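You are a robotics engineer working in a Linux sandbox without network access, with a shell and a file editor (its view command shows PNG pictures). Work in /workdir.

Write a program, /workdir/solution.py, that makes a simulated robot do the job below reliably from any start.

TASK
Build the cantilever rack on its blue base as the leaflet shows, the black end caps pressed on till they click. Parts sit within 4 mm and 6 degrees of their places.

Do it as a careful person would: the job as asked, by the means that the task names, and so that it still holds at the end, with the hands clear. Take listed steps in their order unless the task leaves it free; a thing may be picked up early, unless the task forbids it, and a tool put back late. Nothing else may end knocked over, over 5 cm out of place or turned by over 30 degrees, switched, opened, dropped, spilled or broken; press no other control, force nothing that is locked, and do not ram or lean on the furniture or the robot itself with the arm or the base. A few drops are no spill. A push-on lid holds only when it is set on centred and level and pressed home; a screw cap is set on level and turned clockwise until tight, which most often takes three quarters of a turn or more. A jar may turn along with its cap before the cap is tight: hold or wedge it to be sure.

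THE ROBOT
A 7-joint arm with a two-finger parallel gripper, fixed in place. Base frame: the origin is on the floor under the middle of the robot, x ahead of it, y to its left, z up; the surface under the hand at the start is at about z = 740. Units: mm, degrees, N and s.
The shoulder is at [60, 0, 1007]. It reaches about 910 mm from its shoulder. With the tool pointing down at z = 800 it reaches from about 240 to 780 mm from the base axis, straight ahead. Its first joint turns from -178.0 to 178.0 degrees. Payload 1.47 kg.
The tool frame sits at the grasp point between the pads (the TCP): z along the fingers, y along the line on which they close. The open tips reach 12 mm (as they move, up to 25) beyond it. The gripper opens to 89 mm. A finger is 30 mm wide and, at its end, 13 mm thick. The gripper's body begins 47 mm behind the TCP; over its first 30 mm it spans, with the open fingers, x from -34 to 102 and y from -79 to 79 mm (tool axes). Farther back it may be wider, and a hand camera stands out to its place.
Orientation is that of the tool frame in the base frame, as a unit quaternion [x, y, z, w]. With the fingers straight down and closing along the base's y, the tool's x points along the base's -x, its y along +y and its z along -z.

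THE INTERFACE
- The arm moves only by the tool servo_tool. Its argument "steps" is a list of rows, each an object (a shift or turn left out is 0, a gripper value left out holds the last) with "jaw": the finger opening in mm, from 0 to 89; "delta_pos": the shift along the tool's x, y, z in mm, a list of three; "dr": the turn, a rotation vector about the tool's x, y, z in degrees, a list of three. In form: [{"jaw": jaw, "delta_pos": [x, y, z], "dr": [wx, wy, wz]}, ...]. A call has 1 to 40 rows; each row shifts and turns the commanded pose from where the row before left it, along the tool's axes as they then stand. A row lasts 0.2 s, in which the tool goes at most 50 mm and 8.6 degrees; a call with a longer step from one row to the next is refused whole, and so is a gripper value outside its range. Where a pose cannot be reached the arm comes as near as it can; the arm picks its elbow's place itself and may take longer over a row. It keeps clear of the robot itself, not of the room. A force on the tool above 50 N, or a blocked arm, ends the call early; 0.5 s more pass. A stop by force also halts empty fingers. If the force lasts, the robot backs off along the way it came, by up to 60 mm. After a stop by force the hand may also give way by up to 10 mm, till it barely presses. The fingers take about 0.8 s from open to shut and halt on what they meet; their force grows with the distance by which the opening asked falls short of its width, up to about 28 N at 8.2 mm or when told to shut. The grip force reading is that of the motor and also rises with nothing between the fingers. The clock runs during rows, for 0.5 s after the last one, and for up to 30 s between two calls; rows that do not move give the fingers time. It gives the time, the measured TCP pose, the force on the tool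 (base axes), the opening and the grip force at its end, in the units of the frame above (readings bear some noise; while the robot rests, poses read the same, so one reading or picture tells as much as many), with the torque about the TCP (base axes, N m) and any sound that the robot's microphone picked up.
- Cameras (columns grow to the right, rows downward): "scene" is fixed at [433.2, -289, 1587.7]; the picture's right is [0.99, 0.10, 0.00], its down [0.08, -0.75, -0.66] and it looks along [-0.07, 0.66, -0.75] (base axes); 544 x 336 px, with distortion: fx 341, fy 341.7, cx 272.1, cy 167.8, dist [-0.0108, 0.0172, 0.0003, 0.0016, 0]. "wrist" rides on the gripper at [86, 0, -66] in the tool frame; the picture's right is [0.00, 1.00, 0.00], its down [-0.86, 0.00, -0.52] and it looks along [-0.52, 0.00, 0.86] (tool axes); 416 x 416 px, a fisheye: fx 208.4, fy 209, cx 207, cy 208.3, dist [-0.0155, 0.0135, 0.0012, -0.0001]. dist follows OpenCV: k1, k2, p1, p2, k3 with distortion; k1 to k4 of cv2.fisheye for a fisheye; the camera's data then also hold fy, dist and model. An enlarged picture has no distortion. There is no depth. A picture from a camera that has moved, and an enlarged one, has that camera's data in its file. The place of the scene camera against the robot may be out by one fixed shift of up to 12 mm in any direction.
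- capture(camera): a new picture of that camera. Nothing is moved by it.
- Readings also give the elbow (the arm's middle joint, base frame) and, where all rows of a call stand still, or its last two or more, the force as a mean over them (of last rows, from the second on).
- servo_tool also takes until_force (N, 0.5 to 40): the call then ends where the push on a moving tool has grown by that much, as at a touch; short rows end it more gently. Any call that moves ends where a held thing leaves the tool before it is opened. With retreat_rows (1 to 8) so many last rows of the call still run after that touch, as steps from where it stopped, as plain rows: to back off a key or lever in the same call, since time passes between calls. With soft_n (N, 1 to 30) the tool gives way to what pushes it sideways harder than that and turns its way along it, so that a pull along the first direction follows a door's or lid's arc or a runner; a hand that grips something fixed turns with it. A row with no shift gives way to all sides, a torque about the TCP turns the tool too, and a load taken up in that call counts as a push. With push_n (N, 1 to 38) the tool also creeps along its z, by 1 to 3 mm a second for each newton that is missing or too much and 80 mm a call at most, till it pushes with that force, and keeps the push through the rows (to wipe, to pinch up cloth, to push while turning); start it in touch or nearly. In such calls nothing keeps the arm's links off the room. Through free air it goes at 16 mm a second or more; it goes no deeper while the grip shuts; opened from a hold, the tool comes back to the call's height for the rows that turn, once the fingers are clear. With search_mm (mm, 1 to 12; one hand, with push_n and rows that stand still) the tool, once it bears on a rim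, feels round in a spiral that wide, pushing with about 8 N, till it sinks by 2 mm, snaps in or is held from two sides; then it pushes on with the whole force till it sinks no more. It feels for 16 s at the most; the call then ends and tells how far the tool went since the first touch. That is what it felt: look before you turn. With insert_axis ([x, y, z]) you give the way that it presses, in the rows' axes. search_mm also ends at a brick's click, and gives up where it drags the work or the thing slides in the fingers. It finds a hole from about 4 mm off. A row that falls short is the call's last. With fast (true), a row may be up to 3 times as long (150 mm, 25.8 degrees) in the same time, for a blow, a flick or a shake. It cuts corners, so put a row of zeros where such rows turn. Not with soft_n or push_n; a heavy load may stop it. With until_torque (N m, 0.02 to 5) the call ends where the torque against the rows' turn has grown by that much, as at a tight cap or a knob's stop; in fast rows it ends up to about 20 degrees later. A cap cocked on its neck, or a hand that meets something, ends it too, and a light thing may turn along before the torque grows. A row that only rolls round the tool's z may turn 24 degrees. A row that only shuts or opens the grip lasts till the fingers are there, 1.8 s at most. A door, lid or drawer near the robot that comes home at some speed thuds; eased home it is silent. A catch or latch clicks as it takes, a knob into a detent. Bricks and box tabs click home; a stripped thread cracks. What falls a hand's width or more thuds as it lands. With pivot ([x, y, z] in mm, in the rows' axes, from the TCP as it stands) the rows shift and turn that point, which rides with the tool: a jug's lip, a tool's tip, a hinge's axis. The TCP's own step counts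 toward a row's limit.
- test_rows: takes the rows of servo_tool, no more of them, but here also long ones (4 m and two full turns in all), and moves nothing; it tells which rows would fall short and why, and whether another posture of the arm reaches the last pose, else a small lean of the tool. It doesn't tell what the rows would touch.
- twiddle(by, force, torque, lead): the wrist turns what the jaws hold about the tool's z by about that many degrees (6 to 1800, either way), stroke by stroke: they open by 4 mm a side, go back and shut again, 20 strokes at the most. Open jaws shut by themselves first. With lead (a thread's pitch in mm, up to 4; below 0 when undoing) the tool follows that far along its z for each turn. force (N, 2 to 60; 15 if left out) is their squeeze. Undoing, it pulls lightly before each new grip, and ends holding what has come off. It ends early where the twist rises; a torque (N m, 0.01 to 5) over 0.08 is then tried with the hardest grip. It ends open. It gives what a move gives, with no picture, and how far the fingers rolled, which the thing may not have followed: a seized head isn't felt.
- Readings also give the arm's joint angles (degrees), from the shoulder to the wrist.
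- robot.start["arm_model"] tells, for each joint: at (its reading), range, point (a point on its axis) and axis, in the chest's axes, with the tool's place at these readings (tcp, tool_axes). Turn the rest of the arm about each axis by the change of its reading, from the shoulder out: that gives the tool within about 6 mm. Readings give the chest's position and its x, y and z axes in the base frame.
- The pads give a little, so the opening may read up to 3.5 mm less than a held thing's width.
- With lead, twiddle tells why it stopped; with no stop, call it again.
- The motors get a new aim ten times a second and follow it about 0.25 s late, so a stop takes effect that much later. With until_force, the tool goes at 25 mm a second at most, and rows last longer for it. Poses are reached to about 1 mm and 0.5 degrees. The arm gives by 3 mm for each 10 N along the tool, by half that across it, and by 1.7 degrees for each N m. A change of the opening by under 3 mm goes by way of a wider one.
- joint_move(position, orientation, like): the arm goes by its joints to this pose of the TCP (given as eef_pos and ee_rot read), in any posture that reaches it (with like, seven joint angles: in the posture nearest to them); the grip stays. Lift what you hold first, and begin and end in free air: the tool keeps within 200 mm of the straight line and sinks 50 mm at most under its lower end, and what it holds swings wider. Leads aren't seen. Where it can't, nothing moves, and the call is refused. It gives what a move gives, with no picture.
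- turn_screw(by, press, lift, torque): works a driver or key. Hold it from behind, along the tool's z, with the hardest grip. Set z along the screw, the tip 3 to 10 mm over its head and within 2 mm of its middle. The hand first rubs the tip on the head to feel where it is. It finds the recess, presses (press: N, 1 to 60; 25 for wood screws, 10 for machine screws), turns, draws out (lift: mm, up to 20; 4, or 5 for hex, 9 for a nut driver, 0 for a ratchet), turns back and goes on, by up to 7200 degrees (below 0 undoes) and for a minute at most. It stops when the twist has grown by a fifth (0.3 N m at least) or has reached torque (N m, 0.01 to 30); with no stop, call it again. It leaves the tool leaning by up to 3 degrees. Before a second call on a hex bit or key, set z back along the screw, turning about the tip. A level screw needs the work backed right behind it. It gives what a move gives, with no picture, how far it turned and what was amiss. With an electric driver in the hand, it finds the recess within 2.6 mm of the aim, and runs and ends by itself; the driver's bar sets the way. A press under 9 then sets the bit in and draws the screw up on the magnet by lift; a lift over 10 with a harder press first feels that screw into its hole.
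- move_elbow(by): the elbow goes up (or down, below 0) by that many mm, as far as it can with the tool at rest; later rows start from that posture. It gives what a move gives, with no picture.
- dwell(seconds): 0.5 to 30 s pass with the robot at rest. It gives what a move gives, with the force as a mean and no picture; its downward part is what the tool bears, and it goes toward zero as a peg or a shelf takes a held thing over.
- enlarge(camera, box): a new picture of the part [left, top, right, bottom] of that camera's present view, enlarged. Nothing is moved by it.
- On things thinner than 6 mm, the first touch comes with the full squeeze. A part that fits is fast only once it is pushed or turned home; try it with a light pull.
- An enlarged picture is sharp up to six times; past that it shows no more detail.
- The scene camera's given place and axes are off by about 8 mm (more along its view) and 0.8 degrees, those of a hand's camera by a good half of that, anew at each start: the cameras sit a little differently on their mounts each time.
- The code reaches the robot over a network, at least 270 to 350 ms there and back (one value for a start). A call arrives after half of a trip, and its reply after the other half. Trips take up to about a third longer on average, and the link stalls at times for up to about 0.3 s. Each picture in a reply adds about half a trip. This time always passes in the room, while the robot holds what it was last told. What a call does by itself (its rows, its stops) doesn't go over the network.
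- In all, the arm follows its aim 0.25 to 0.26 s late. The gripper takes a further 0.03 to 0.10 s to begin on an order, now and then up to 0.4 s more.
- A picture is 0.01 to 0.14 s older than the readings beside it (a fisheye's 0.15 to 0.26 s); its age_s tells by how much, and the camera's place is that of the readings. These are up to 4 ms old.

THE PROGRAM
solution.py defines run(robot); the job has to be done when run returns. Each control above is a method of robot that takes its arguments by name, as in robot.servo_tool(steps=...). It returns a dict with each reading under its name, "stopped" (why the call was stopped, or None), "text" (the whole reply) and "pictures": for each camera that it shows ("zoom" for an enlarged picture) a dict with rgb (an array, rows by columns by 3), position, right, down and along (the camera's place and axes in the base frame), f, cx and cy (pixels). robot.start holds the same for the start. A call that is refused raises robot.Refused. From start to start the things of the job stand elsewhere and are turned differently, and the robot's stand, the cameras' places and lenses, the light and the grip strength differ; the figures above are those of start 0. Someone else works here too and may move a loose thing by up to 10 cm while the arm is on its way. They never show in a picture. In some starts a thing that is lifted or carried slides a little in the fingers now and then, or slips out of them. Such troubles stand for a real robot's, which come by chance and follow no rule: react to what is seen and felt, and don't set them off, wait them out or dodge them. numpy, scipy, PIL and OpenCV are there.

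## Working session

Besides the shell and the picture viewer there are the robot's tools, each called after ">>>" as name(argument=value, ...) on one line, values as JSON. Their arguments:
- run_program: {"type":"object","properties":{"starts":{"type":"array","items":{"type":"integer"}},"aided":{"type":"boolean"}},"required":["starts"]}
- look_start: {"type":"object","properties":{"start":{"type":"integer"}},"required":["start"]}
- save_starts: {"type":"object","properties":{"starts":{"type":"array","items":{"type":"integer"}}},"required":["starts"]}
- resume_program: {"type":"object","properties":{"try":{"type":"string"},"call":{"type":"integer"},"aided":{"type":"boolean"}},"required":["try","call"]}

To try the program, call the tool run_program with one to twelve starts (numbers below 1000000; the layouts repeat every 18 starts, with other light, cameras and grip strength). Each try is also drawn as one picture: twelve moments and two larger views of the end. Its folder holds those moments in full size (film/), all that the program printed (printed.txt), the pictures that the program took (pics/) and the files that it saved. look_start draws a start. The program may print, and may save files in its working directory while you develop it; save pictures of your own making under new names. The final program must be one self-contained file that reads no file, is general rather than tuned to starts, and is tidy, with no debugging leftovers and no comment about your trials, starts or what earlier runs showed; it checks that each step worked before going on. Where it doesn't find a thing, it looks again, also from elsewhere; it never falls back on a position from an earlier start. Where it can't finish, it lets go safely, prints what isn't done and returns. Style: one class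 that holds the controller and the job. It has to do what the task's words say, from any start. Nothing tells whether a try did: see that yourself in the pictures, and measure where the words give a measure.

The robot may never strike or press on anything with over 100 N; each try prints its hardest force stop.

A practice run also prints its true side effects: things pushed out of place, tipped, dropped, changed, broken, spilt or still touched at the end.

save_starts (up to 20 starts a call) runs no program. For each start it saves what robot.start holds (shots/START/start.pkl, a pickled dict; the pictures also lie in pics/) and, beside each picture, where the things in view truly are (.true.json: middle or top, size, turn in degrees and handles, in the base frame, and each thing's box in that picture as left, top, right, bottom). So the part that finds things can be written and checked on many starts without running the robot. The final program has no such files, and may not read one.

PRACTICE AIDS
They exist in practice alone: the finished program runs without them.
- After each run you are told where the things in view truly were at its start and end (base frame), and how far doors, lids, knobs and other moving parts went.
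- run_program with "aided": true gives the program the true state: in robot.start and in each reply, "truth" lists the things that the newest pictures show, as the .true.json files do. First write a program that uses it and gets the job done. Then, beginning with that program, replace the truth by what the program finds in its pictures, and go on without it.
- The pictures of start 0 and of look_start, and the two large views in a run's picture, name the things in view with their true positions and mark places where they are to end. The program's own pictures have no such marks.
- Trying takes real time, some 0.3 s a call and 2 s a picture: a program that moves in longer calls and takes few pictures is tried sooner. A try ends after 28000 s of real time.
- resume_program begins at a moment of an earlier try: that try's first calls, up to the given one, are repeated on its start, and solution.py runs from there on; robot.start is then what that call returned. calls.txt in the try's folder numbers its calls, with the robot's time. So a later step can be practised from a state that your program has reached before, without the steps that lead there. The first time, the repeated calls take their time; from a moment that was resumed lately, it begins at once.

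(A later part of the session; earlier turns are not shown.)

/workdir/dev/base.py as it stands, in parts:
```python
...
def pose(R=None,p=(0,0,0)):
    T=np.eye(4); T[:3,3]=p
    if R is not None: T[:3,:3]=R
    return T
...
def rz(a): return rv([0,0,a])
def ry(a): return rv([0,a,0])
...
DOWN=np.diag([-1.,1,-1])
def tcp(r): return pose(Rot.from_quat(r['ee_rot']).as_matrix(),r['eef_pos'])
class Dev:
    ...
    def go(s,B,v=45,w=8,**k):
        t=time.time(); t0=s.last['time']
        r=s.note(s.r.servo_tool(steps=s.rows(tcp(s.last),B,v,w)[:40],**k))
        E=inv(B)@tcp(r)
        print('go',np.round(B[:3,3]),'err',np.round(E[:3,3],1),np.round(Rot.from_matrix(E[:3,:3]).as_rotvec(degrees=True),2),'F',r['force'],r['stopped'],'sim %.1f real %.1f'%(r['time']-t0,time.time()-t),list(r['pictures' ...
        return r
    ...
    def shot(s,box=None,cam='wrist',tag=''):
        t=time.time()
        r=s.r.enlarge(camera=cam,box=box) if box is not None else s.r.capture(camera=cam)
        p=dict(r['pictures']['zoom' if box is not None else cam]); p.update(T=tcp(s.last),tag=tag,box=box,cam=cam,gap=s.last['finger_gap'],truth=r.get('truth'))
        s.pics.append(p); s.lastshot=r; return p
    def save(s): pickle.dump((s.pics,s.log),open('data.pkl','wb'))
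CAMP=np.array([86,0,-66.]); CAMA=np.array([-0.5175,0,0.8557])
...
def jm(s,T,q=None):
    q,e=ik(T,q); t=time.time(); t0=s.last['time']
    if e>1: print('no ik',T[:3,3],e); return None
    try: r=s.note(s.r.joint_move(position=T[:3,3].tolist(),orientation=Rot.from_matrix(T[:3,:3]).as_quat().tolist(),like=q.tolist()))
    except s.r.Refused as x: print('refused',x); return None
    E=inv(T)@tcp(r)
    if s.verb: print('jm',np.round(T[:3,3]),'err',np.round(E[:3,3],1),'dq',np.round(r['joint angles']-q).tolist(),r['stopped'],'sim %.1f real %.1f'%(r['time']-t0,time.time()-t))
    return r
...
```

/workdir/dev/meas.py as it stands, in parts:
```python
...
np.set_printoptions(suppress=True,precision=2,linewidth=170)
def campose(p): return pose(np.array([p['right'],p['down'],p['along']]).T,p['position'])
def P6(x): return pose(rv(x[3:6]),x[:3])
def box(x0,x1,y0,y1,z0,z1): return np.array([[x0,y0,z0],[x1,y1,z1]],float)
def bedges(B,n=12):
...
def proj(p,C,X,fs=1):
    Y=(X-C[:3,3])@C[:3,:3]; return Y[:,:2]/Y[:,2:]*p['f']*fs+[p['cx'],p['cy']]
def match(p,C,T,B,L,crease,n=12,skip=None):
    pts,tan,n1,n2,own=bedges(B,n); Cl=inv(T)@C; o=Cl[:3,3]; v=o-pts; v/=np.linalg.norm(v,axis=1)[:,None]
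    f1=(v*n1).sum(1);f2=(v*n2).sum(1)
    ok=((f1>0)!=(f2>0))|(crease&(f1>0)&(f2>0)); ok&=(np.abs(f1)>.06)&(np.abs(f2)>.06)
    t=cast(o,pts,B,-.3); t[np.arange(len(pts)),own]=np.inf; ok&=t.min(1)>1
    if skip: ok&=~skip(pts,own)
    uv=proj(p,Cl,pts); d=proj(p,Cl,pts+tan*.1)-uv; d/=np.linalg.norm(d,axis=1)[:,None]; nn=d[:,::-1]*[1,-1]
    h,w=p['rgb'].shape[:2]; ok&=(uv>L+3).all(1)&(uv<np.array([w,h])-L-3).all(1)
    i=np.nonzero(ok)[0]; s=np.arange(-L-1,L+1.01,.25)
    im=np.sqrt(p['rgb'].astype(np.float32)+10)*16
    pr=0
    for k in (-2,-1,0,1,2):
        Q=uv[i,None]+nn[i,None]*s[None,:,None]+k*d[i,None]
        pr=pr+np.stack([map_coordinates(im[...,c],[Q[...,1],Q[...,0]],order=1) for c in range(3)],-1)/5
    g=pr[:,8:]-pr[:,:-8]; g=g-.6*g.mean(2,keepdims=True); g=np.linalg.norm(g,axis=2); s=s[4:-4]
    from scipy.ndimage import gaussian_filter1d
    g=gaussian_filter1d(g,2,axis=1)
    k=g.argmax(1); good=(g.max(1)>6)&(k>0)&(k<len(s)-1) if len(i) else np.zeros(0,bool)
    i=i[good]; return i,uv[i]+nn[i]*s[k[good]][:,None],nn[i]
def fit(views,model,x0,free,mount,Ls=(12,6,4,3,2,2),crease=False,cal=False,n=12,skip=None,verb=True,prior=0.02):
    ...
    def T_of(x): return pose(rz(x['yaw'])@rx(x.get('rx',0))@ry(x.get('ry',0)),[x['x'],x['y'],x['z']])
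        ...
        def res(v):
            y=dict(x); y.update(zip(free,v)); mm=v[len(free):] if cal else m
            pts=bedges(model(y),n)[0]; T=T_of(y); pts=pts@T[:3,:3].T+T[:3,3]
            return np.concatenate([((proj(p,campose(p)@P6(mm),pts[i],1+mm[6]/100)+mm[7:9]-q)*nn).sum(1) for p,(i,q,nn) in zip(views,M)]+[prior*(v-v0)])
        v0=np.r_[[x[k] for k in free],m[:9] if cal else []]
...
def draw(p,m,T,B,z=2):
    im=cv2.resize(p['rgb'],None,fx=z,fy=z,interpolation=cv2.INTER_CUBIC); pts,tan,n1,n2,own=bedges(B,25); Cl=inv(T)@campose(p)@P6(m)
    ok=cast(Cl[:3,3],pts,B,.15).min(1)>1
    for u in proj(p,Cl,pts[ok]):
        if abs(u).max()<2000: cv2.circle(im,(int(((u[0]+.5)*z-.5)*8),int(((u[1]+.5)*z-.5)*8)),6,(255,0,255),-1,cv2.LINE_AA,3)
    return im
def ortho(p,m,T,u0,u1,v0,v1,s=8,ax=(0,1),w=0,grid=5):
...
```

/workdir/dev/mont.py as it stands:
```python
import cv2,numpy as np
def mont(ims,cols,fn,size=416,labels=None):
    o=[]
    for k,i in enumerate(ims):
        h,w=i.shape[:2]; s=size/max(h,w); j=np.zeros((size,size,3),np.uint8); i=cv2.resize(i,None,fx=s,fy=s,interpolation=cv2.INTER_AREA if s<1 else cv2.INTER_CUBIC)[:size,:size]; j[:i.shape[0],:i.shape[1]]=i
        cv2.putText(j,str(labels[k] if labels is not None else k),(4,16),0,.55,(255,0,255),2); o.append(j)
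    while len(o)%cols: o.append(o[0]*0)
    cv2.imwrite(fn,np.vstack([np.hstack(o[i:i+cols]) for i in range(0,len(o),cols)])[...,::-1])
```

```bash
cd /workdir; cat > /tmp/t.py <<'E'
import sys,glob;sys.path.insert(0,'dev');from meas import *
P,L=pickle.load(open('runs/005_start14/data.pkl','rb'))
T=np.array([p['T'] for p in P]); C=np.array([campose(p) for p in P])
A=np.concatenate([np.hstack([t[:3,:3],np.eye(3)]) for t in T]); b=(C[:,:3,3]-T[:,:3,3]).ravel()
x=np.linalg.lstsq(A,b,rcond=None)[0]; r=(A@x-b).reshape(-1,3); print(x,r.std(0)); 
print(np.c_[r,T[:,:3,3]][:20])
E=T[:,:3,3]
for nm,E in (('eef',E),('cam',C[:,:3,3]-T[:,:3,:3]@x[:3])):
  best=[]
  for a in np.arange(-45,45,.005):
    F=E@rz(a); best.append((abs(np.exp(2j*np.pi*F[:,0]).mean())+abs(np.exp(2j*np.pi*F[:,1]).mean()),a))
  print(nm,max(best),abs(np.exp(2j*np.pi*E[:,2]).mean()))
E
python3 /tmp/t.py
```

```text
[ 86.43  -0.02 -66.25  -0.58  -0.16   0.18] [0.16 0.16 0.2 ]
[[   0.      0.21   -0.01  406.8   379.8  1012.2 ]
 [  -0.14    0.18   -0.26  430.7   269.   1012.6 ]
 [  -0.09    0.15    0.19  295.8   404.4  1012.3 ]
 [   0.1     0.15    0.07  352.6   248.5  1027.3 ]
 [  -0.02    0.01    0.15  275.    325.8  1027.3 ]
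 [   0.43   -0.04    0.04  308.7   281.1  1031.9 ]
 [   0.42    0.16   -0.34  463.2   435.7   961.4 ]
 [  -0.03   -0.03   -0.25  450.9   163.6   960.9 ]
 [   0.05    0.01   -0.05  353.7   278.5  1032.1 ]
 [  -0.16   -0.1     0.35  455.1   300.6   856.4 ]
 [  -0.33   -0.1    -0.05  429.9   308.9   855.9 ]
 [   0.18    0.3     0.59  455.9   274.7   856.6 ]
 [   0.06   -0.04    0.4   414.5   288.1   856.5 ]
 [   0.52    0.      0.    432.1   264.8   856.  ]
 [   0.02    0.21   -0.17  411.6   268.3   852.5 ]
 [  -0.08    0.08   -0.05   84.5   677.3   847.  ]
 [   0.04   -0.05   -0.45  166.6   668.6   847.  ]
 [  -0.01   -0.06   -0.14   92.6   627.    847.  ]
 [   0.1    -0.02    0.09  148.7   621.4   846.6 ]
 [   0.1     0.04    0.43  121.5   629.6   853.  ]]
eef (np.float64(0.7099804251909052), np.float64(34.9400000000409)) 0.09449066180844327
cam (np.float64(0.6915276823925727), np.float64(5.745000000025961)) 0.17783393557912838
```

```bash
cd /workdir; python3 - <<'E'
import re
s=open('dev/meas.py').read()
s=s.replace("im=np.sqrt(p['rgb'].astype(np.float32)+10)*16","im=(p['rgb'].astype(np.float32)/255)**GAM[0]*255")
s=s.replace("def campose","GAM=[1.]\ndef campose")
s=s.replace("    i=i[good]; return i,uv[i]+nn[i]*s[k[good]][:,None],nn[i]",
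"""    i=i[good]; k=k[good]; g=g[good]; j=np.arange(len(k)); a,b,c=g[j,k-1],g[j,k],g[j,k+1]; q=uv[i]+nn[i]*(s[k]+.125*(a-c)/(a-2*b+c))[:,None]
    N=np.cross(tan[i],v[i]); N/=np.linalg.norm(N,axis=1)[:,None]; N*=np.sign((N*(n1[i]+n2[i])).sum(1))[:,None]
    sil=(f1[i]>0)!=(f2[i]>0); sg=np.sign(((proj(p,Cl,pts[i]+N*.1)-uv[i])*nn[i]).sum(1))
    return i,q,nn[i]*sg[:,None],sil*1.,sil[:,None]*N*(np.abs((N*n1[i]).sum(1))+np.abs((N*n2[i]).sum(1))-1)[:,None]""")
s=s.replace("pts=bedges(model(y),n)[0]; T=T_of(y); pts=pts@T[:3,:3].T+T[:3,3]","pts=bedges(model(y),n)[0]; T=inv(T_of(y))")
s=s.replace("((proj(p,campose(p)@P6(mm),pts[i],1+mm[6]/100)+mm[7:9]-q)*nn).sum(1) for p,(i,q,nn) in zip(views,M)","((proj(p,T@campose(p)@P6(mm),pts[i]-y.get('rho',0)*N,1+mm[6]/100)+mm[7:9]-q)*nn).sum(1)+y.get('bias',0)*sil for p,(i,q,nn,sil,N) in zip(views,M)")
s=s.replace("good=(g.max(1)>6)","good=(g.max(1)>8)").replace("s=np.arange(-L-1,L+1.01,.25)","s=np.arange(-L-2,L+2.01,.25)")
open('dev/meas.py','w').write(s)
E
cat > /tmp/t.py <<'E'
import sys;sys.path.insert(0,'dev');from meas import *
P,L=pickle.load(open('runs/005_start14/data.pkl','rb'))
def base(x):
    return [box(s*x['c']-x['w'],s*x['c']+x['w'],-80,x['l'],0,x['h']) for s in (-1,1)]+[box(-x['c']+x['w'],x['c']-x['w'],x[a+'0'],x[a+'1'],x['z0'],x['z1']) for a in 'fb']+[box(s*90-10.5,s*90+10.5,45,66,22,62) for s in (-1,1)]
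x,m,T=pickle.load(open('/tmp/base.pkl','rb')); x.update(rho=0,bias=0,w=16,l=80,h=22,c=90,z=740,z0=0,z1=21)
V=P[:15]
sk=lambda p,o:(o>3)|(p[:,2]<6)
for g in (1,1.6,2.2):
    GAM[0]=g
    x,m,T=fit(V,base,x,['x','y','z','yaw','f0','f1','b0','b1','z1','rho','bias'],m,Ls=(6,4,3,3),cal=6,skip=sk)
    fit(V,base,x,['x','y','z','yaw','f0','f1','b0','b1','z1','rho','bias','w','l','c'],m,Ls=(3,3),cal=6,skip=sk)
    fit(V,base,x,['x','y','z','yaw','f0','f1','b0','b1','z1','rho','bias'],m,Ls=(3,3),cal=9,skip=sk)
    pickle.dump((x,m,T),open('/tmp/base%s.pkl'%g,'wb'))
E
time python3 /tmp/t.py
```

```text
{'x': 331.53, 'y': 304.8, 'z': 741.03, 'yaw': -44.12, 'f0': -62.55, 'f1': -39.69, 'b0': 37.39, 'b1': 62.5, 'z1': 21.0, 'rho': 2.29, 'bias': -0.1} [ 0.03  1.45  2.94 -0.33 -0.07 -0.28  0.    0.    0.  ] med 0.18 971
{'x': 331.46, 'y': 304.77, 'z': 741.09, 'yaw': -44.12, 'f0': -62.53, 'f1': -39.69, 'b0': 37.39, 'b1': 62.64, 'z1': 21.09, 'rho': 2.63, 'bias': -0.13, 'w': 16.13, 'l': 80.13, 'c': 89.99} [ 0.04  1.6   2.97 -0.31 -0.07 -0.28  0.    0.    0.  ] med 0.17 966
{'x': 331.54, 'y': 304.8, 'z': 741.1, 'yaw': -44.1, 'f0': -62.52, 'f1': -39.69, 'b0': 37.48, 'b1': 62.47, 'z1': 21.11, 'rho': 2.65, 'bias': 0.0} [ 0.13  1.82  4.38 -0.11 -0.1  -0.3  -0.42 -0.12 -1.26] med 0.16 961
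{'x': 331.48, 'y': 304.85, 'z': 740.94, 'yaw': -44.18, 'f0': -62.34, 'f1': -39.69, 'b0': 37.46, 'b1': 62.34, 'z1': 21.3, 'rho': 1.98, 'bias': -0.13} [-0.01  1.98  3.13 -0.25 -0.07 -0.22  0.    0.    0.  ] med 0.12 962
{'x': 331.51, 'y': 304.87, 'z': 740.91, 'yaw': -44.18, 'f0': -62.36, 'f1': -39.69, 'b0': 37.46, 'b1': 62.28, 'z1': 21.22, 'rho': 1.76, 'bias': -0.12, 'w': 15.94, 'l': 79.92, 'c': 90.02} [ 0.01  1.81  3.1  -0.28 -0.07 -0.23  0.    0.    0.  ] med 0.12 972
{'x': 331.51, 'y': 304.8, 'z': 741.04, 'yaw': -44.14, 'f0': -62.35, 'f1': -39.69, 'b0': 37.55, 'b1': 62.36, 'z1': 21.29, 'rho': 1.87, 'bias': -0.16} [-0.11  1.98  2.98 -0.07 -0.01 -0.27  0.02  0.33 -1.44] med 0.12 970
{'x': 331.47, 'y': 304.85, 'z': 741.27, 'yaw': -44.22, 'f0': -62.15, 'f1': -39.69, 'b0': 37.57, 'b1': 62.17, 'z1': 21.42, 'rho': 1.76, 'bias': -0.24} [-0.04  2.74  3.19 -0.15 -0.07 -0.16  0.    0.    0.  ] med 0.16 956
{'x': 331.65, 'y': 304.99, 'z': 740.99, 'yaw': -44.2, 'f0': -62.24, 'f1': -39.69, 'b0': 37.45, 'b1': 61.83, 'z1': 21.21, 'rho': 1.05, 'bias': -0.14, 'w': 15.78, 'l': 79.53, 'c': 89.98} [ 0.01  2.76  3.36 -0.15 -0.08 -0.18  0.    0.    0.  ] med 0.14 989
{'x': 331.47, 'y': 304.83, 'z': 740.89, 'yaw': -44.22, 'f0': -62.14, 'f1': -39.69, 'b0': 37.56, 'b1': 62.22, 'z1': 21.48, 'rho': 1.11, 'bias': -0.35} [ 0.06  2.75  0.22 -0.16 -0.11 -0.17  0.85 -0.19  0.1 ] med 0.14 965
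real	0m37.154s
user	0m48.536s
sys	0m1.113s
```

```bash
cd /workdir; cat > /tmp/t.py <<'E'
import sys;sys.path.insert(0,'dev');from meas import *
P,L=pickle.load(open('runs/005_start14/data.pkl','rb')); GAM[0]=1.6
xb,m,Tb=pickle.load(open('/tmp/base1.6.pkl','rb'))
def arm(x): return [box(-x['w'],x['w'],-49,x['l'],x['b'],23),box(-x['tw'],x['tw'],x['t0'],x['t1'],-19,x['b'])]
out=[]
for V,c in ((P[15:20],dict(x=124,y=658,z=750,yaw=106,rx=16,ry=0)),(P[20:26],dict(x=50,y=450,z=759,yaw=1,rx=0,ry=90))):
    best=None
    for dy in (0,180,90,-90):
      for sg in (1,-1):
        x=dict(c,w=10,l=49,b=3,tw=9,t0=42.5,t1=48.5,bias=0,rho=0); x['yaw']+=dy; x['ry']*=sg
        T=pose(rz(x['yaw'])@rx(x['rx'])@ry(x['ry']),[x['x'],x['y'],x['z']])
        n=sum(len(match(p,campose(p)@P6(m),T,arm(x),5,False)[0]) for p in V)
        if best is None or n>best[0]: best=(n,x)
    x=best[1]; f=['x','y','z','yaw','rx','ry']
    x,_,T=fit(V,arm,x,f,m,Ls=(8,6,4))
    x,_,T=fit(V,arm,x,f+['w','l','b','tw','t0','t1'],m,Ls=(4,3,3))
    fit(V,arm,x,f+['tw','t0','t1','bias'],m,Ls=(3,3),cal=6)
    out.append((V,T,x))
V,T,x=out[1]
ims=[ortho(V[1],m,T,-55,55,-30,30,ax=(1,2),w=-10*np.sign(x['ry'])),ortho(out[0][0][1],m,out[0][1],-55,55,-15,15,ax=(1,0),w=23)]
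ims2=[ortho(out[0][0][0],m,out[0][1],-20,20,-30,30,ax=(0,2),w=48.7)]
def tie(x): return [box(-100,x['l'],-x['w'],x['w'],x['b'],20.5)]+[box(s*x['c']-x['tw'],s*x['c']+x['tw'],x['t0'],x['t1'],-17,x['b']) for s in (-1,1)]
x=dict(x=462,y=390,z=762.5,yaw=-29,rx=0,ry=0,l=100,w=7.5,b=5.5,c=90,tw=9,t0=-3,t1=3); V=P[26:32]; f=['x','y','z','yaw','rx','ry']
x,_,T=fit(V,tie,x,f,m,Ls=(6,4),skip=lambda p,o:o>0)
x,_,T=fit(V,tie,x,f+['l','w','b','c','tw','t0','t1'],m,Ls=(10,6,4,3,3))
a=np.vstack(ims); b=np.zeros((a.shape[0],320+720,3),np.uint8); b[:480,:320]=ims2[0]; b[:,320:]=cv2.resize(draw(V[2],m,T,tie(x)),(720,720))
cv2.imwrite('/tmp/a.png',np.hstack([a,b])[...,::-1])
E
time python3 /tmp/t.py
```

```text
{'x': 124.22, 'y': 657.13, 'z': 750.4, 'yaw': 106.37, 'rx': 15.4, 'ry': 1.03}  med 0.7 326
{'x': 123.74, 'y': 657.26, 'z': 750.58, 'yaw': 106.3, 'rx': 15.29, 'ry': 0.15, 'w': 9.88, 'l': 48.44, 'b': 3.53, 'tw': 7.91, 't0': 42.68, 't1': 48.73}  med 0.23 340
{'x': 123.74, 'y': 657.21, 'z': 750.6, 'yaw': 106.98, 'rx': 15.34, 'ry': 0.32, 'tw': 8.01, 't0': 42.93, 't1': 48.61, 'bias': 0.09} [-1.21  2.84  2.98 -0.02  0.27 -0.89  0.    0.    0.  ] med 0.13 345
{'x': 49.67, 'y': 452.13, 'z': 759.43, 'yaw': -0.6, 'rx': -0.54, 'ry': 89.79}  med 1.14 136
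{'x': 49.91, 'y': 452.16, 'z': 759.81, 'yaw': -0.18, 'rx': -1.06, 'ry': 90.01, 'w': 8.64, 'l': 48.94, 'b': 0.21, 'tw': 8.86, 't0': 42.97, 't1': 49.16}  med 0.66 119
{'x': 50.49, 'y': 451.92, 'z': 761.51, 'yaw': -1.25, 'rx': -1.7, 'ry': 89.15, 'tw': 8.57, 't0': 42.19, 't1': 48.79, 'bias': 1.59} [ 1.01  9.69 -2.67  1.48 -0.21  0.21  0.    0.    0.  ] med 0.19 133
{'x': 461.15, 'y': 389.41, 'z': 762.38, 'yaw': -29.18, 'rx': -0.5, 'ry': -0.15}  med 0.43 332
{'x': 461.31, 'y': 389.43, 'z': 762.44, 'yaw': -29.33, 'rx': 0.31, 'ry': -0.06, 'l': 99.73, 'w': 7.13, 'b': 6.02, 'c': 90.07, 'tw': 8.09, 't0': -7.3, 't1': -1.78}  med 0.29 580
real	0m12.785s
user	0m12.359s
sys	0m0.685s
```

View /tmp/a.png

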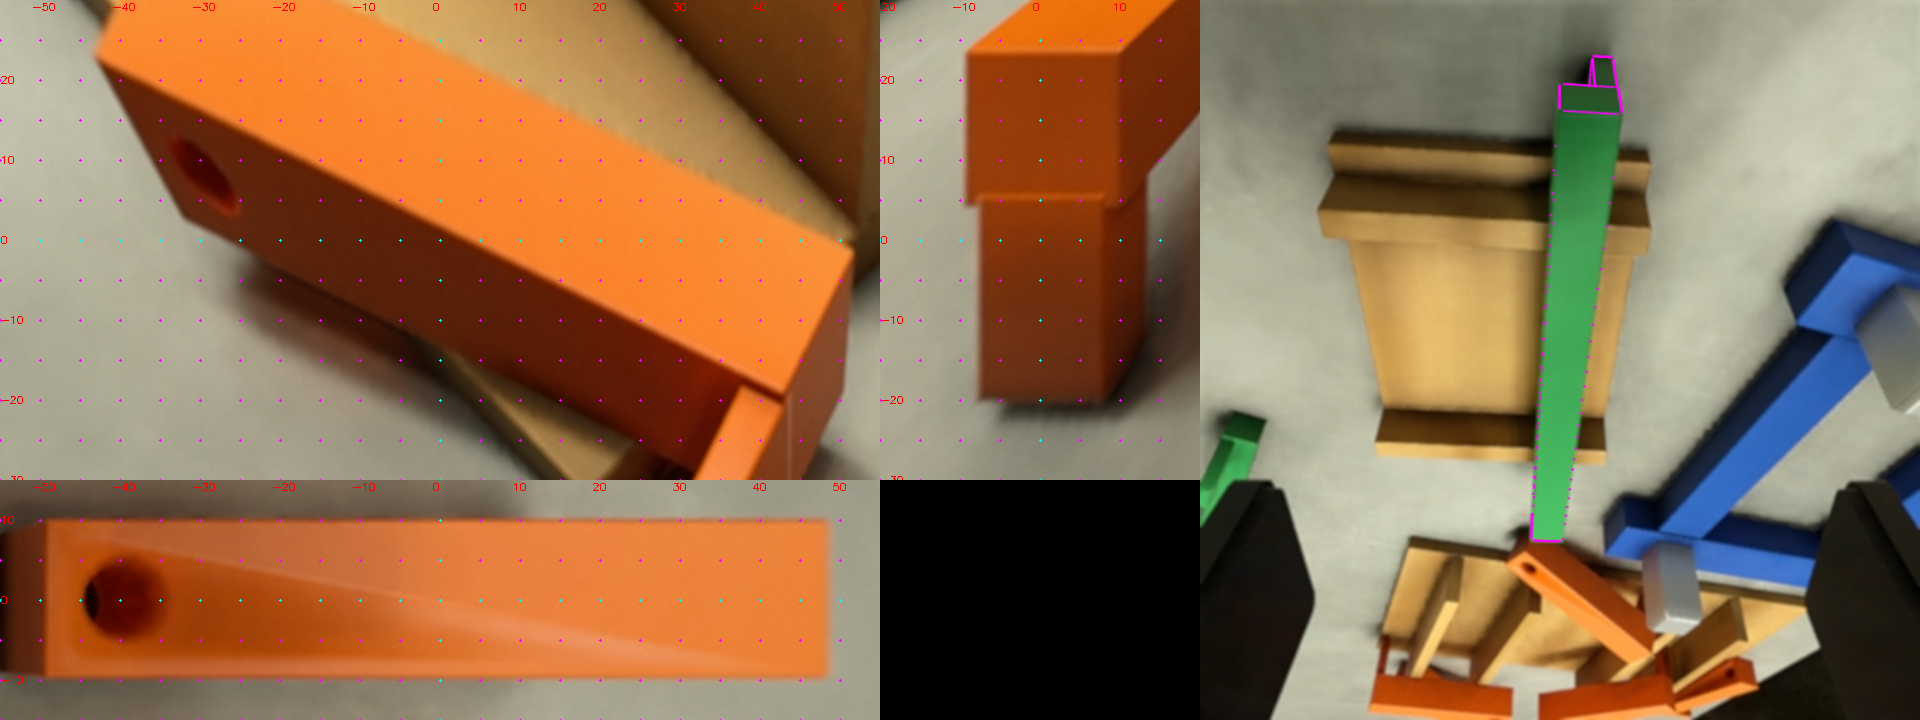

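```bash
cd /workdir; cat > /tmp/t.py <<'E'
import sys;sys.path.insert(0,'dev');from meas import *
P,L=pickle.load(open('runs/005_start14/data.pkl','rb')); GAM[0]=1.6
xb,m,Tb=pickle.load(open('/tmp/base1.6.pkl','rb'))
def arm(x): return [box(-x['w'],x['w'],-49,x['l'],x['b'],23),box(-x['tw'],x['tw'],x['t0'],x['t1'],-19,x['b'])]
V=P[20:26]; best=None
for yaw in range(0,360,6):
  for r in (90,-90):
    x=dict(x=50,y=450,z=759,yaw=yaw,rx=0,ry=r,w=10,l=48.5,b=3,tw=8,t0=43,t1=49); T=pose(rz(yaw)@ry(r),[50,450,759])
    n=sum(len(match(p,campose(p)@P6(m),T,arm(x),5,False,n=5)[0]) for p in V)
    if best is None or n>best[0]: best=(n,x)
x=best[1]; f=['x','y','z','yaw','rx','ry']
x,_,T=fit(V,arm,x,f,m,Ls=(12,8,6,4,3)); fit(V,arm,x,f+['w','l','b','tw','t0','t1'],m,Ls=(4,3,3))
A=[ortho(V[k],m,T,30,60,-30,25,ax=(1,2),w=-8*np.sign(x['ry']),s=10) for k in (0,2)]
A+=[ortho(V[k],m,T,-15,15,-30,25,ax=(0,2),w=w,s=10) for k,w in ((1,49),(3,43))]
def up(x):
    h=x['h'];B=[box(-h,h,-h,h,-120,120)]
    for k in range(3): z=x['f']+k*x['df']; B.append(box(-x['pw'],x['pw'],-x['pd'],-h,z-x['ph'],z))
    for k in range(2): z=x['b']+k*x['db']; B.append(box(-x['pw'],x['pw'],h,x['pd'],z-x['ph'],z))
    return B
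V=P[40:50]
x=dict(x=545,y=24,z=860,yaw=130,h=12.5,f=-70,df=72,b=-60,db=100,pw=12,pd=23,ph=24)
x,_,T=fit(V,up,x,['x','y','z','yaw'],m,Ls=(8,5,3),skip=lambda p,o:o>0)
pickle.dump((x,T),open('/tmp/up.pkl','wb'))
B=[]
for k in range(10):
    o=(inv(T)@campose(V[k]))[:3,3]; print(k,o)
    if k in(4,6,8,2): B.append(ortho(V[k],m,T,-30,30,-125,125,ax=(1,2),w=12.5*np.sign(o[0]),s=4,grid=10))
a=np.hstack(A); b=np.hstack(B); c=np.zeros((1000,a.shape[1]+b.shape[1],3),np.uint8); c[:a.shape[0],:a.shape[1]]=a; c[:,a.shape[1]:]=b
Tp=pose(None,[647,463,740]); 
c[550:1000,:300]=ortho(P[9],m,Tb,75,105,20,65,ax=(0,2),w=66,s=10)
c[550:1000,300:750]=ortho(P[14],m,Tb,68,113,30,75,ax=(0,1),w=62,s=10)
c[550:1000,750:1200]=ortho(P[9],m,Tb,68,113,30,75,ax=(0,1),w=62,s=10)
cv2.imwrite('/tmp/a.png',c[...,::-1])
E
time python3 /tmp/t.py
```

```text
{'x': 49.8, 'y': 450.16, 'z': 759.32, 'yaw': 27.2, 'rx': -0.09, 'ry': 90.28}  med 0.39 514
{'x': 49.7, 'y': 450.15, 'z': 759.35, 'yaw': 26.6, 'rx': -0.08, 'ry': 90.21, 'w': 9.88, 'l': 48.68, 'b': 3.59, 'tw': 7.92, 't0': 42.86, 't1': 48.87}  med 0.18 496
{'x': 544.09, 'y': 23.48, 'z': 860.31, 'yaw': 129.49}  med 0.5 323
0 [-41.98   8.93 407.79]
1 [-41.98   8.93 407.79]
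2 [-222.29  209.5   296.29]
3 [-222.29  209.5   296.19]
4 [ 189.7  -130.56  296.59]
5 [ 189.7  -130.56  296.59]
6 [-18.63 307.56 296.59]
7 [-18.63 307.56 296.59]
8 [246.36  88.51 296.39]
9 [246.36  88.51 296.39]
real	0m18.747s
user	0m16.462s
sys	0m2.749s
```

View /tmp/a.png

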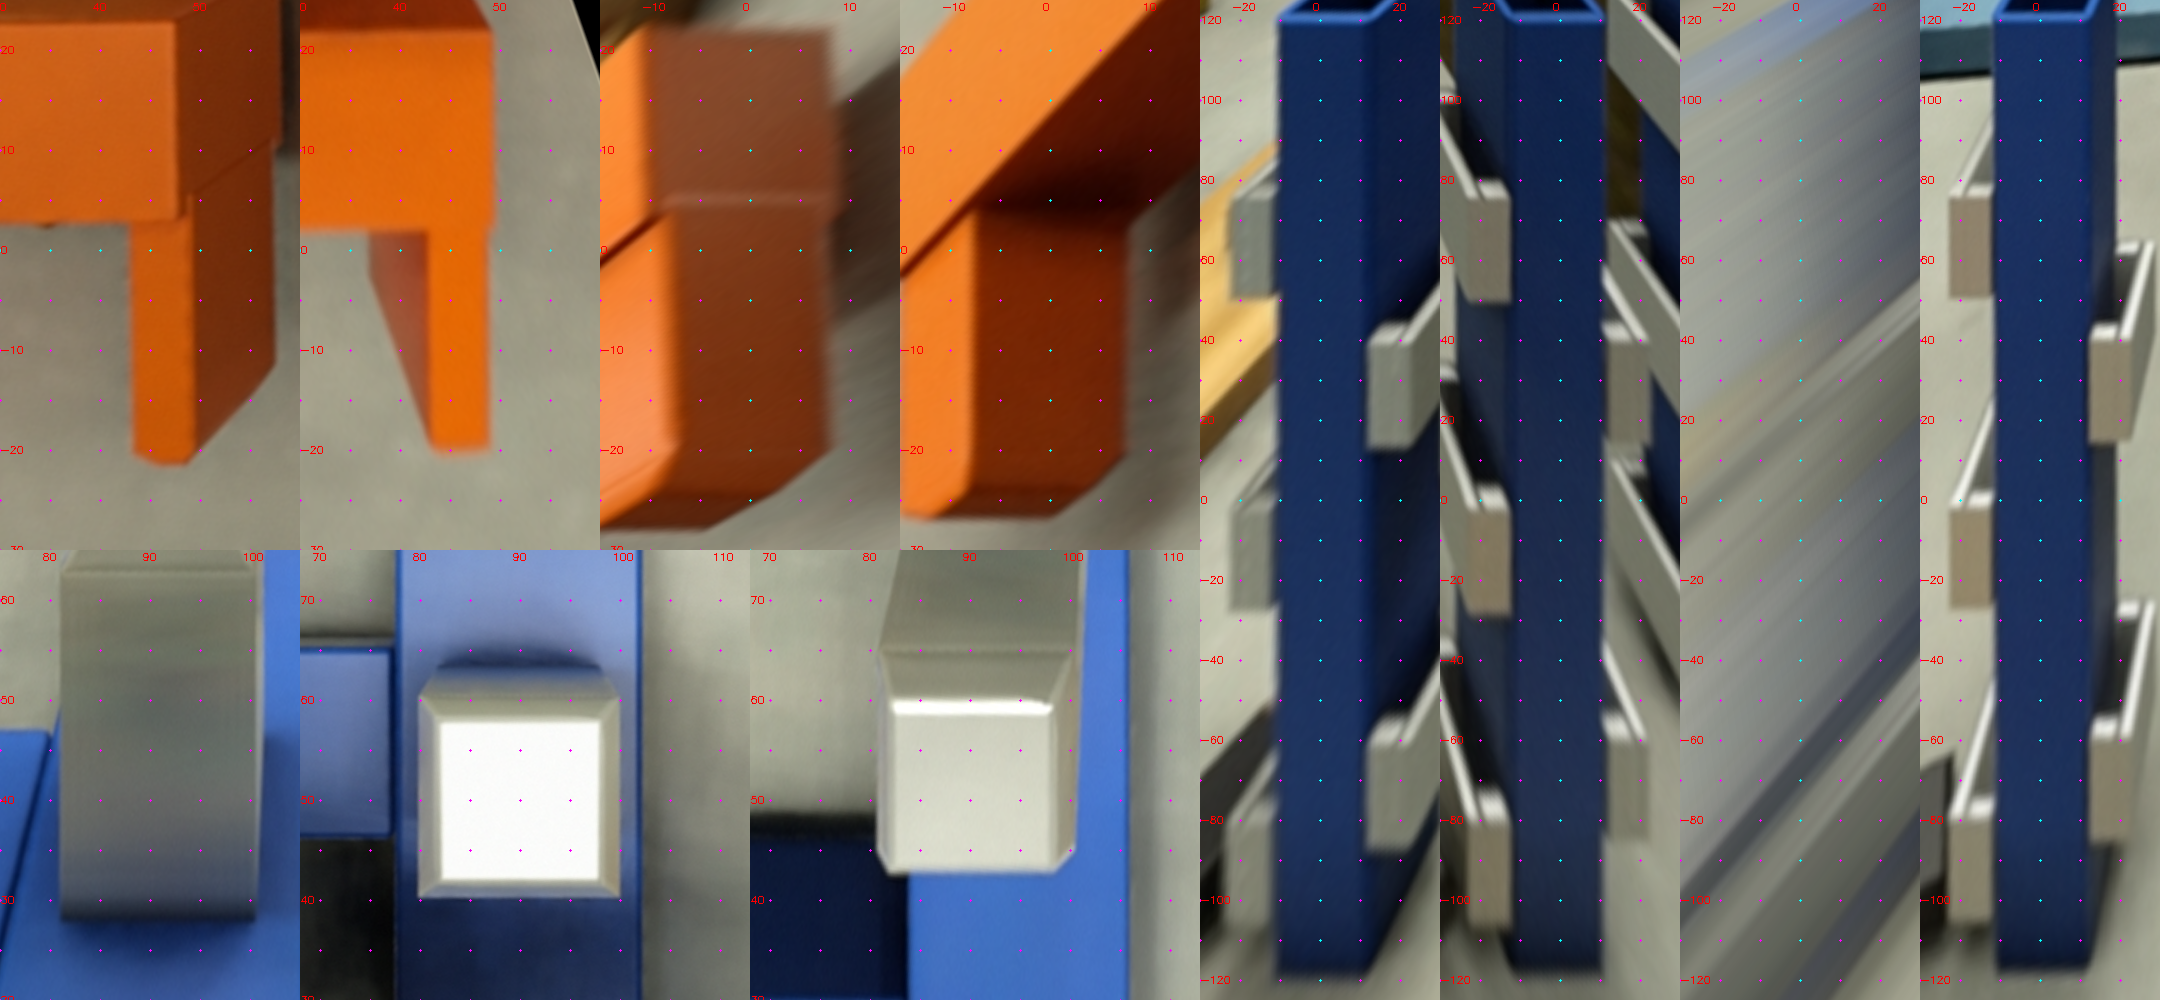

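```bash
cd /workdir; cat > /tmp/t.py <<'E'
import sys;sys.path.insert(0,'dev');from meas import *
P,L=pickle.load(open('runs/005_start14/data.pkl','rb')); GAM[0]=1.6
xb,m,Tb=pickle.load(open('/tmp/base1.6.pkl','rb'))
def up(x):
    h=x['h'];B=[box(-h,h,-h,h,-120,120)]
    for k in range(3): z=x['f']+k*x['df']; B.append(box(-x['pw'],x['pw'],-x['pd'],-h,z-x['ph'],z))
    for k in range(2): z=x['b']+k*x['db']; B.append(box(-x['pw'],x['pw'],h,x['pd'],z-x['ph'],z))
    return B
V=P[40:50]; x,T=pickle.load(open('/tmp/up.pkl','rb')); x.update(f=-80,df=78,b=-60,db=100,pw=11.5,ph=26,rho=0)
for c in (dict(),dict(x=502.3,y=-52.5,yaw=133)):
    x.update(c)
    x,_,T=fit(V,up,x,['x','y','z','yaw'],m,Ls=(5,3))
    x,_,T=fit(V,up,x,['x','y','z','yaw','h','f','df','b','db','pw','pd','ph'],m,Ls=(3,2,2))
    if not c: T1=T
A=[ortho(V[1],m,T,-25,25,-30,30,ax=(0,1),w=120,s=10)]
A+=[ortho(V[k],m,T1,-25,25,-30,30,ax=(0,1),w=w,s=10) for k,w in ((1,76),(9,76),(7,40))]
def tri(V,pts):
    A=0;b=0
    for p,u in zip(V,pts):
        C=campose(p)@P6(m); d=C[:3,:3]@[(u[0]-p['cx'])/p['f'],(u[1]-p['cy'])/p['f'],1]; d/=np.linalg.norm(d); M=np.eye(3)-np.outer(d,d); A=A+M; b=b+M@C[:3,3]
    return np.linalg.solve(A,b)
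k=416/380; c=tri([P[33],P[34]],[((950-760)*k,(1031-760)*k),((1334-1140)*k,(950-760)*k)]); print(c)
o=campose(P[33])[:3,3]-c; Tp=pose(rz(np.degrees(np.arctan2(o[1],o[0]))),[c[0],c[1],740.4])
B=[ortho(P[33],m,Tp,-15,15,-15,45,ax=(1,2),w=0,s=10)]
B+=[cv2.resize(P[i]['rgb'],(425,425)) for i in (35,36,37,38)]
B=[np.pad(b,((0,600-b.shape[0]),(0,0),(0,0))) for b in B]
B=np.hstack(B); B[:,300:]=(255*(B[:,300:]/255.)**.6)
cv2.imwrite('/tmp/a.png',np.vstack([np.hstack(A),B])[...,::-1])
E
time python3 /tmp/t.py
```

```text
{'x': 544.31, 'y': 23.66, 'z': 860.0, 'yaw': 128.06}  med 0.81 1323
{'x': 544.32, 'y': 23.59, 'z': 860.68, 'yaw': 129.84, 'h': 12.07, 'f': -80.66, 'df': 77.97, 'b': -60.98, 'db': 100.37, 'pw': 12.25, 'pd': 22.75, 'ph': 25.78}  med 0.33 1252
{'x': 502.55, 'y': -52.39, 'z': 860.79, 'yaw': 133.26}  med 0.44 1265
{'x': 502.57, 'y': -52.3, 'z': 860.64, 'yaw': 133.05, 'h': 12.13, 'f': -80.59, 'df': 78.07, 'b': -60.33, 'db': 100.11, 'pw': 12.22, 'pd': 22.84, 'ph': 25.8}  med 0.33 1294
[646.3  462.61 777.77]
real	0m19.690s
user	0m24.288s
sys	0m0.760s
```

View /tmp/a.png

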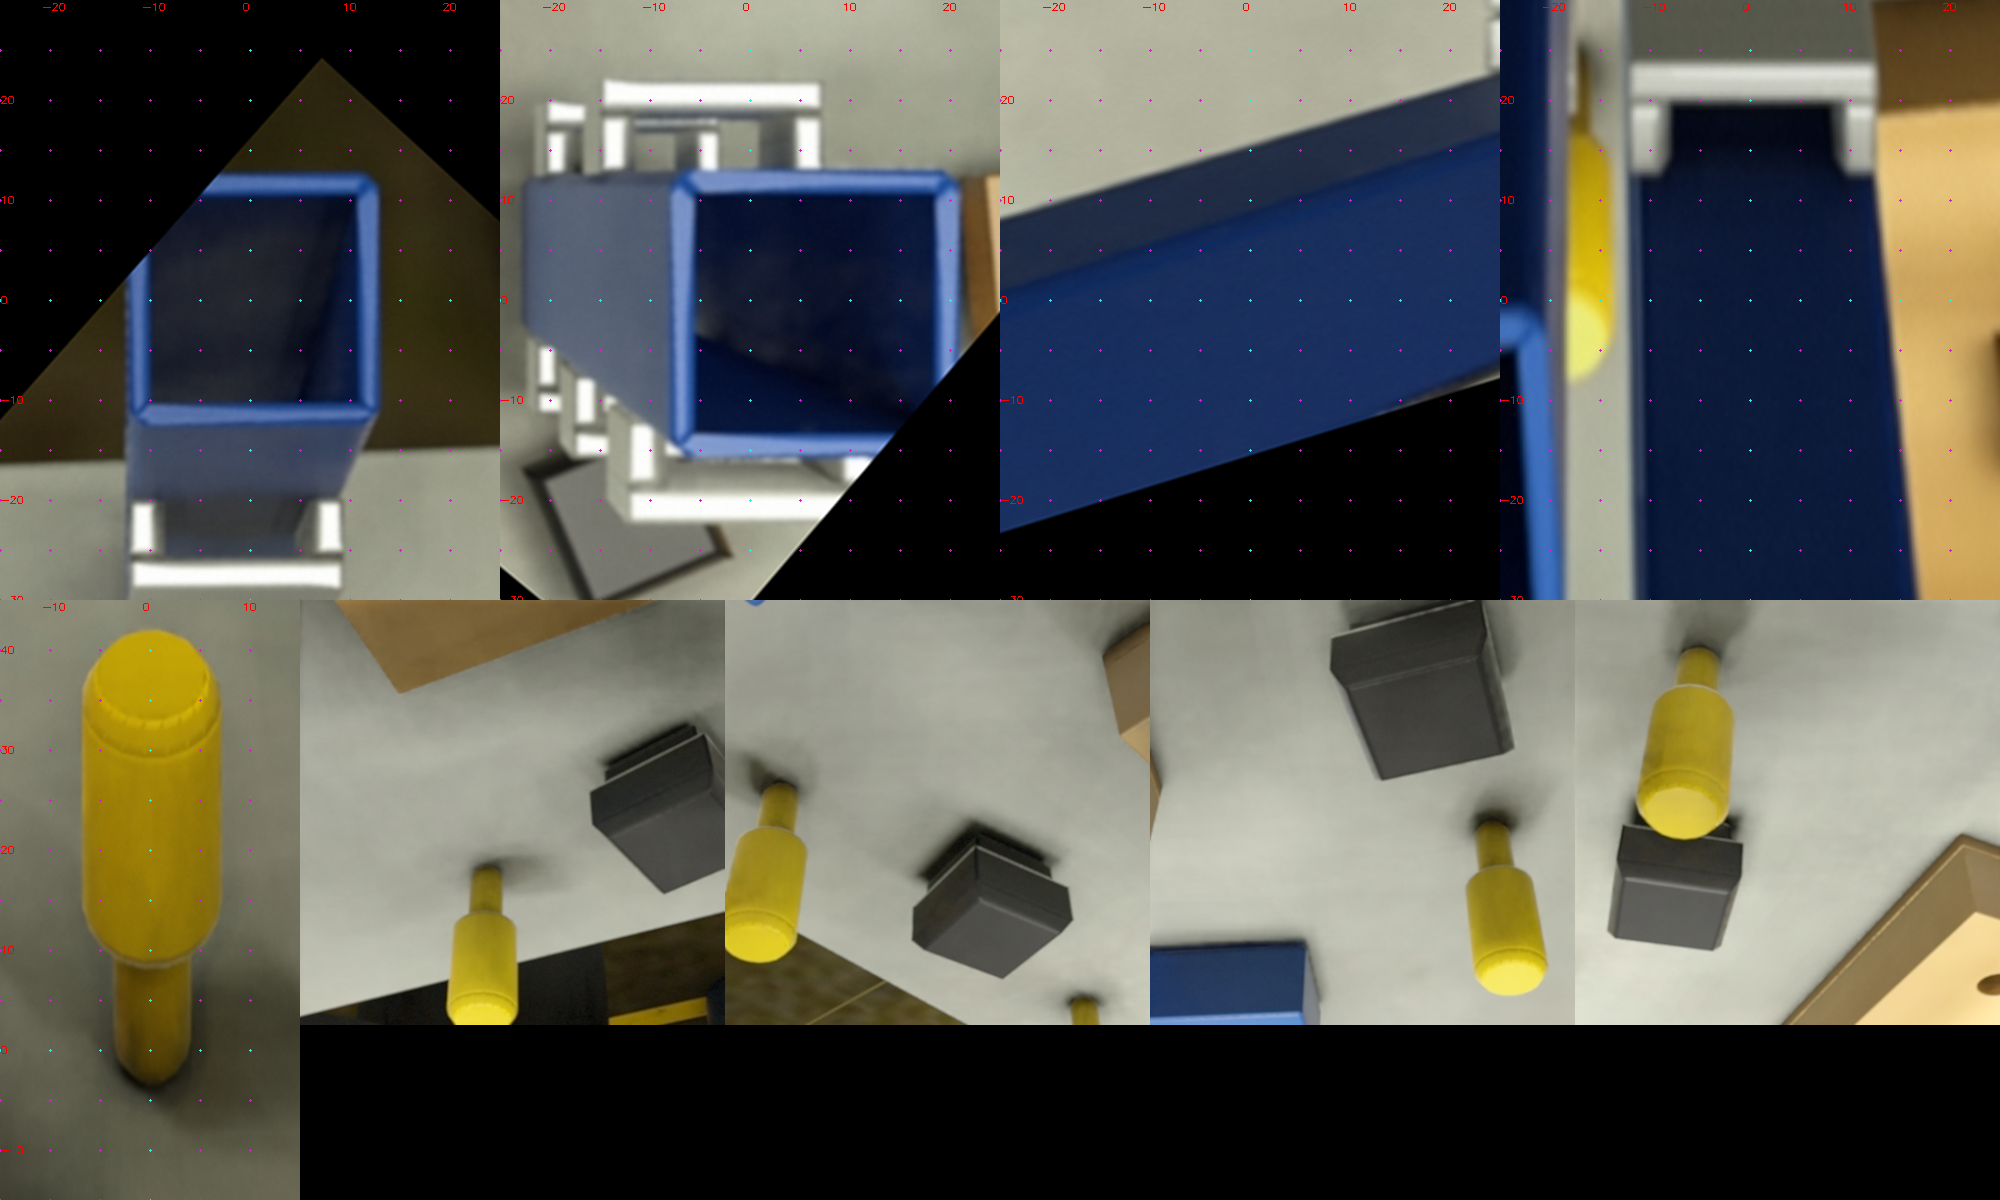

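```bash
cd /workdir; cat > /tmp/t.py <<'E'
import sys;sys.path.insert(0,'dev');from meas import *
P,L=pickle.load(open('runs/005_start14/data.pkl','rb')); GAM[0]=1.
xb,m,Tb=pickle.load(open('/tmp/base1.6.pkl','rb'))
def tri(V,pts):
    A=0;b=0
    for p,u in zip(V,pts):
        C=campose(p)@P6(m); d=C[:3,:3]@[(u[0]-p['cx'])/p['f'],(u[1]-p['cy'])/p['f'],1]; d/=np.linalg.norm(d); M=np.eye(3)-np.outer(d,d); A=A+M; b=b+M@C[:3,3]
    return np.linalg.solve(A,b)
k=416/425; c=tri(P[36:39],[((992-725)*k,(935-600)*k),((1427-1150)*k,(722-600)*k),((1671-1575)*k,(913-600)*k)]); print(c)
def cap(x): return [box(-x['h'],x['h'],-x['h'],x['h'],x['a'],x['b']),box(-x['t'],x['t'],-x['t'],x['t'],x['b'],x['c']),box(-x['p'],x['p'],-x['p'],x['p'],0,x['a'])]
V=P[35:40];best=None
for yaw in range(0,90,3):
    x=dict(x=c[0],y=c[1],z=740.5,yaw=yaw,h=12.5,a=c[2]-740.5-10,b=c[2]-740.5-2,c=c[2]-740.5,t=10.5,p=10); T=pose(rz(yaw),[c[0],c[1],740.5])
    n=sum(len(match(p,campose(p)@P6(m),T,cap(x),5,False,n=5)[0]) for p in V)
    if best is None or n>best[0]: best=(n,x)
x,_,T=fit(V,cap,best[1],['x','y','yaw','h','a','b','c','t'],m,Ls=(10,6,4,3),skip=lambda p,o:o>1)
ims=[]
for p in V:
    o=(inv(T)@campose(p))[:3,3]; a=int(abs(o[1])>abs(o[0])); print(o)
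    ims.append(ortho(p,m,T,-20,20,-8,28,ax=(1-a,2),w=10*np.sign(o[a]),s=10))
cv2.imwrite('/tmp/a.png',(255*(np.hstack(ims)/255.)**.5)[...,::-1])
E
time python3 /tmp/t.py
```

```text
[389.77  92.61 759.45]
{'x': 389.77, 'y': 92.0, 'yaw': 58.27, 'h': 12.62, 'a': 7.42, 'b': 17.02, 'c': 18.29, 't': 11.75}  med 0.42 288
[116.8  -48.55 125.6 ]
[122.4  92.6 125.4]
[-17.33 -91.17 125.5 ]
[ -7.91 146.64 125.1 ]
[-103.94   20.35  125.3 ][ WARN:0@6.025] global loadsave.cpp:1063 imwrite_ Unsupported depth image for selected encoder is fallbacked to CV_8U.

real	0m6.399s
user	0m6.007s
sys	0m0.704s
```

View /tmp/a.png

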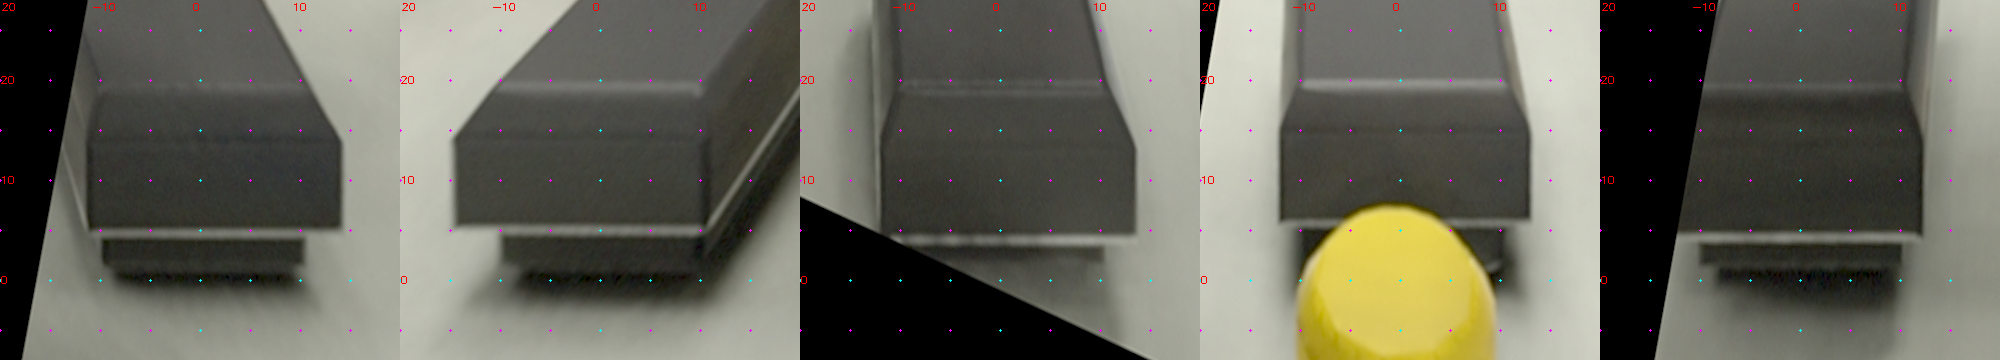

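```bash
cd /workdir
cat > solution.py <<'E'
import sys; sys.path.insert(0,'/workdir/dev')
from base import *
def run(robot):
    d=Dev(robot); d.verb=False; t=time.time(); print(t)
    b=[x for x in robot.start['truth'] if 'base' in x['name']][0]['centre']; az0=np.degrees(np.arctan2(b[1],b[0]-60))
    T=tcp(d.last); T[2,3]=1120; d.go(T)
    azs=az0+np.linspace(-60,60,9)
    if np.degrees(np.arctan2(T[1,3],T[0,3]-60))>az0: azs=azs[::-1]
    for k,az in enumerate(azs):
        r,tilt=((370,33),(640,12))[k%2]
        R=rz(az+180)@DOWN@ry(tilt); c=np.array([60,0,0])+rz(az)@[r,0,1170]
        d.jm(pose(R,c-R@CAMP))
        d.shot([207-135,208-175,207+135,208+95] if k%2==0 else [207-135,208-150,207+135,208+120],tag='survey')
        if k in(0,8): d.shot([0,0,544,336],cam='scene',tag='scene')
    d.save(); print(time.time()-t)
E
```

```text
(no output)
```

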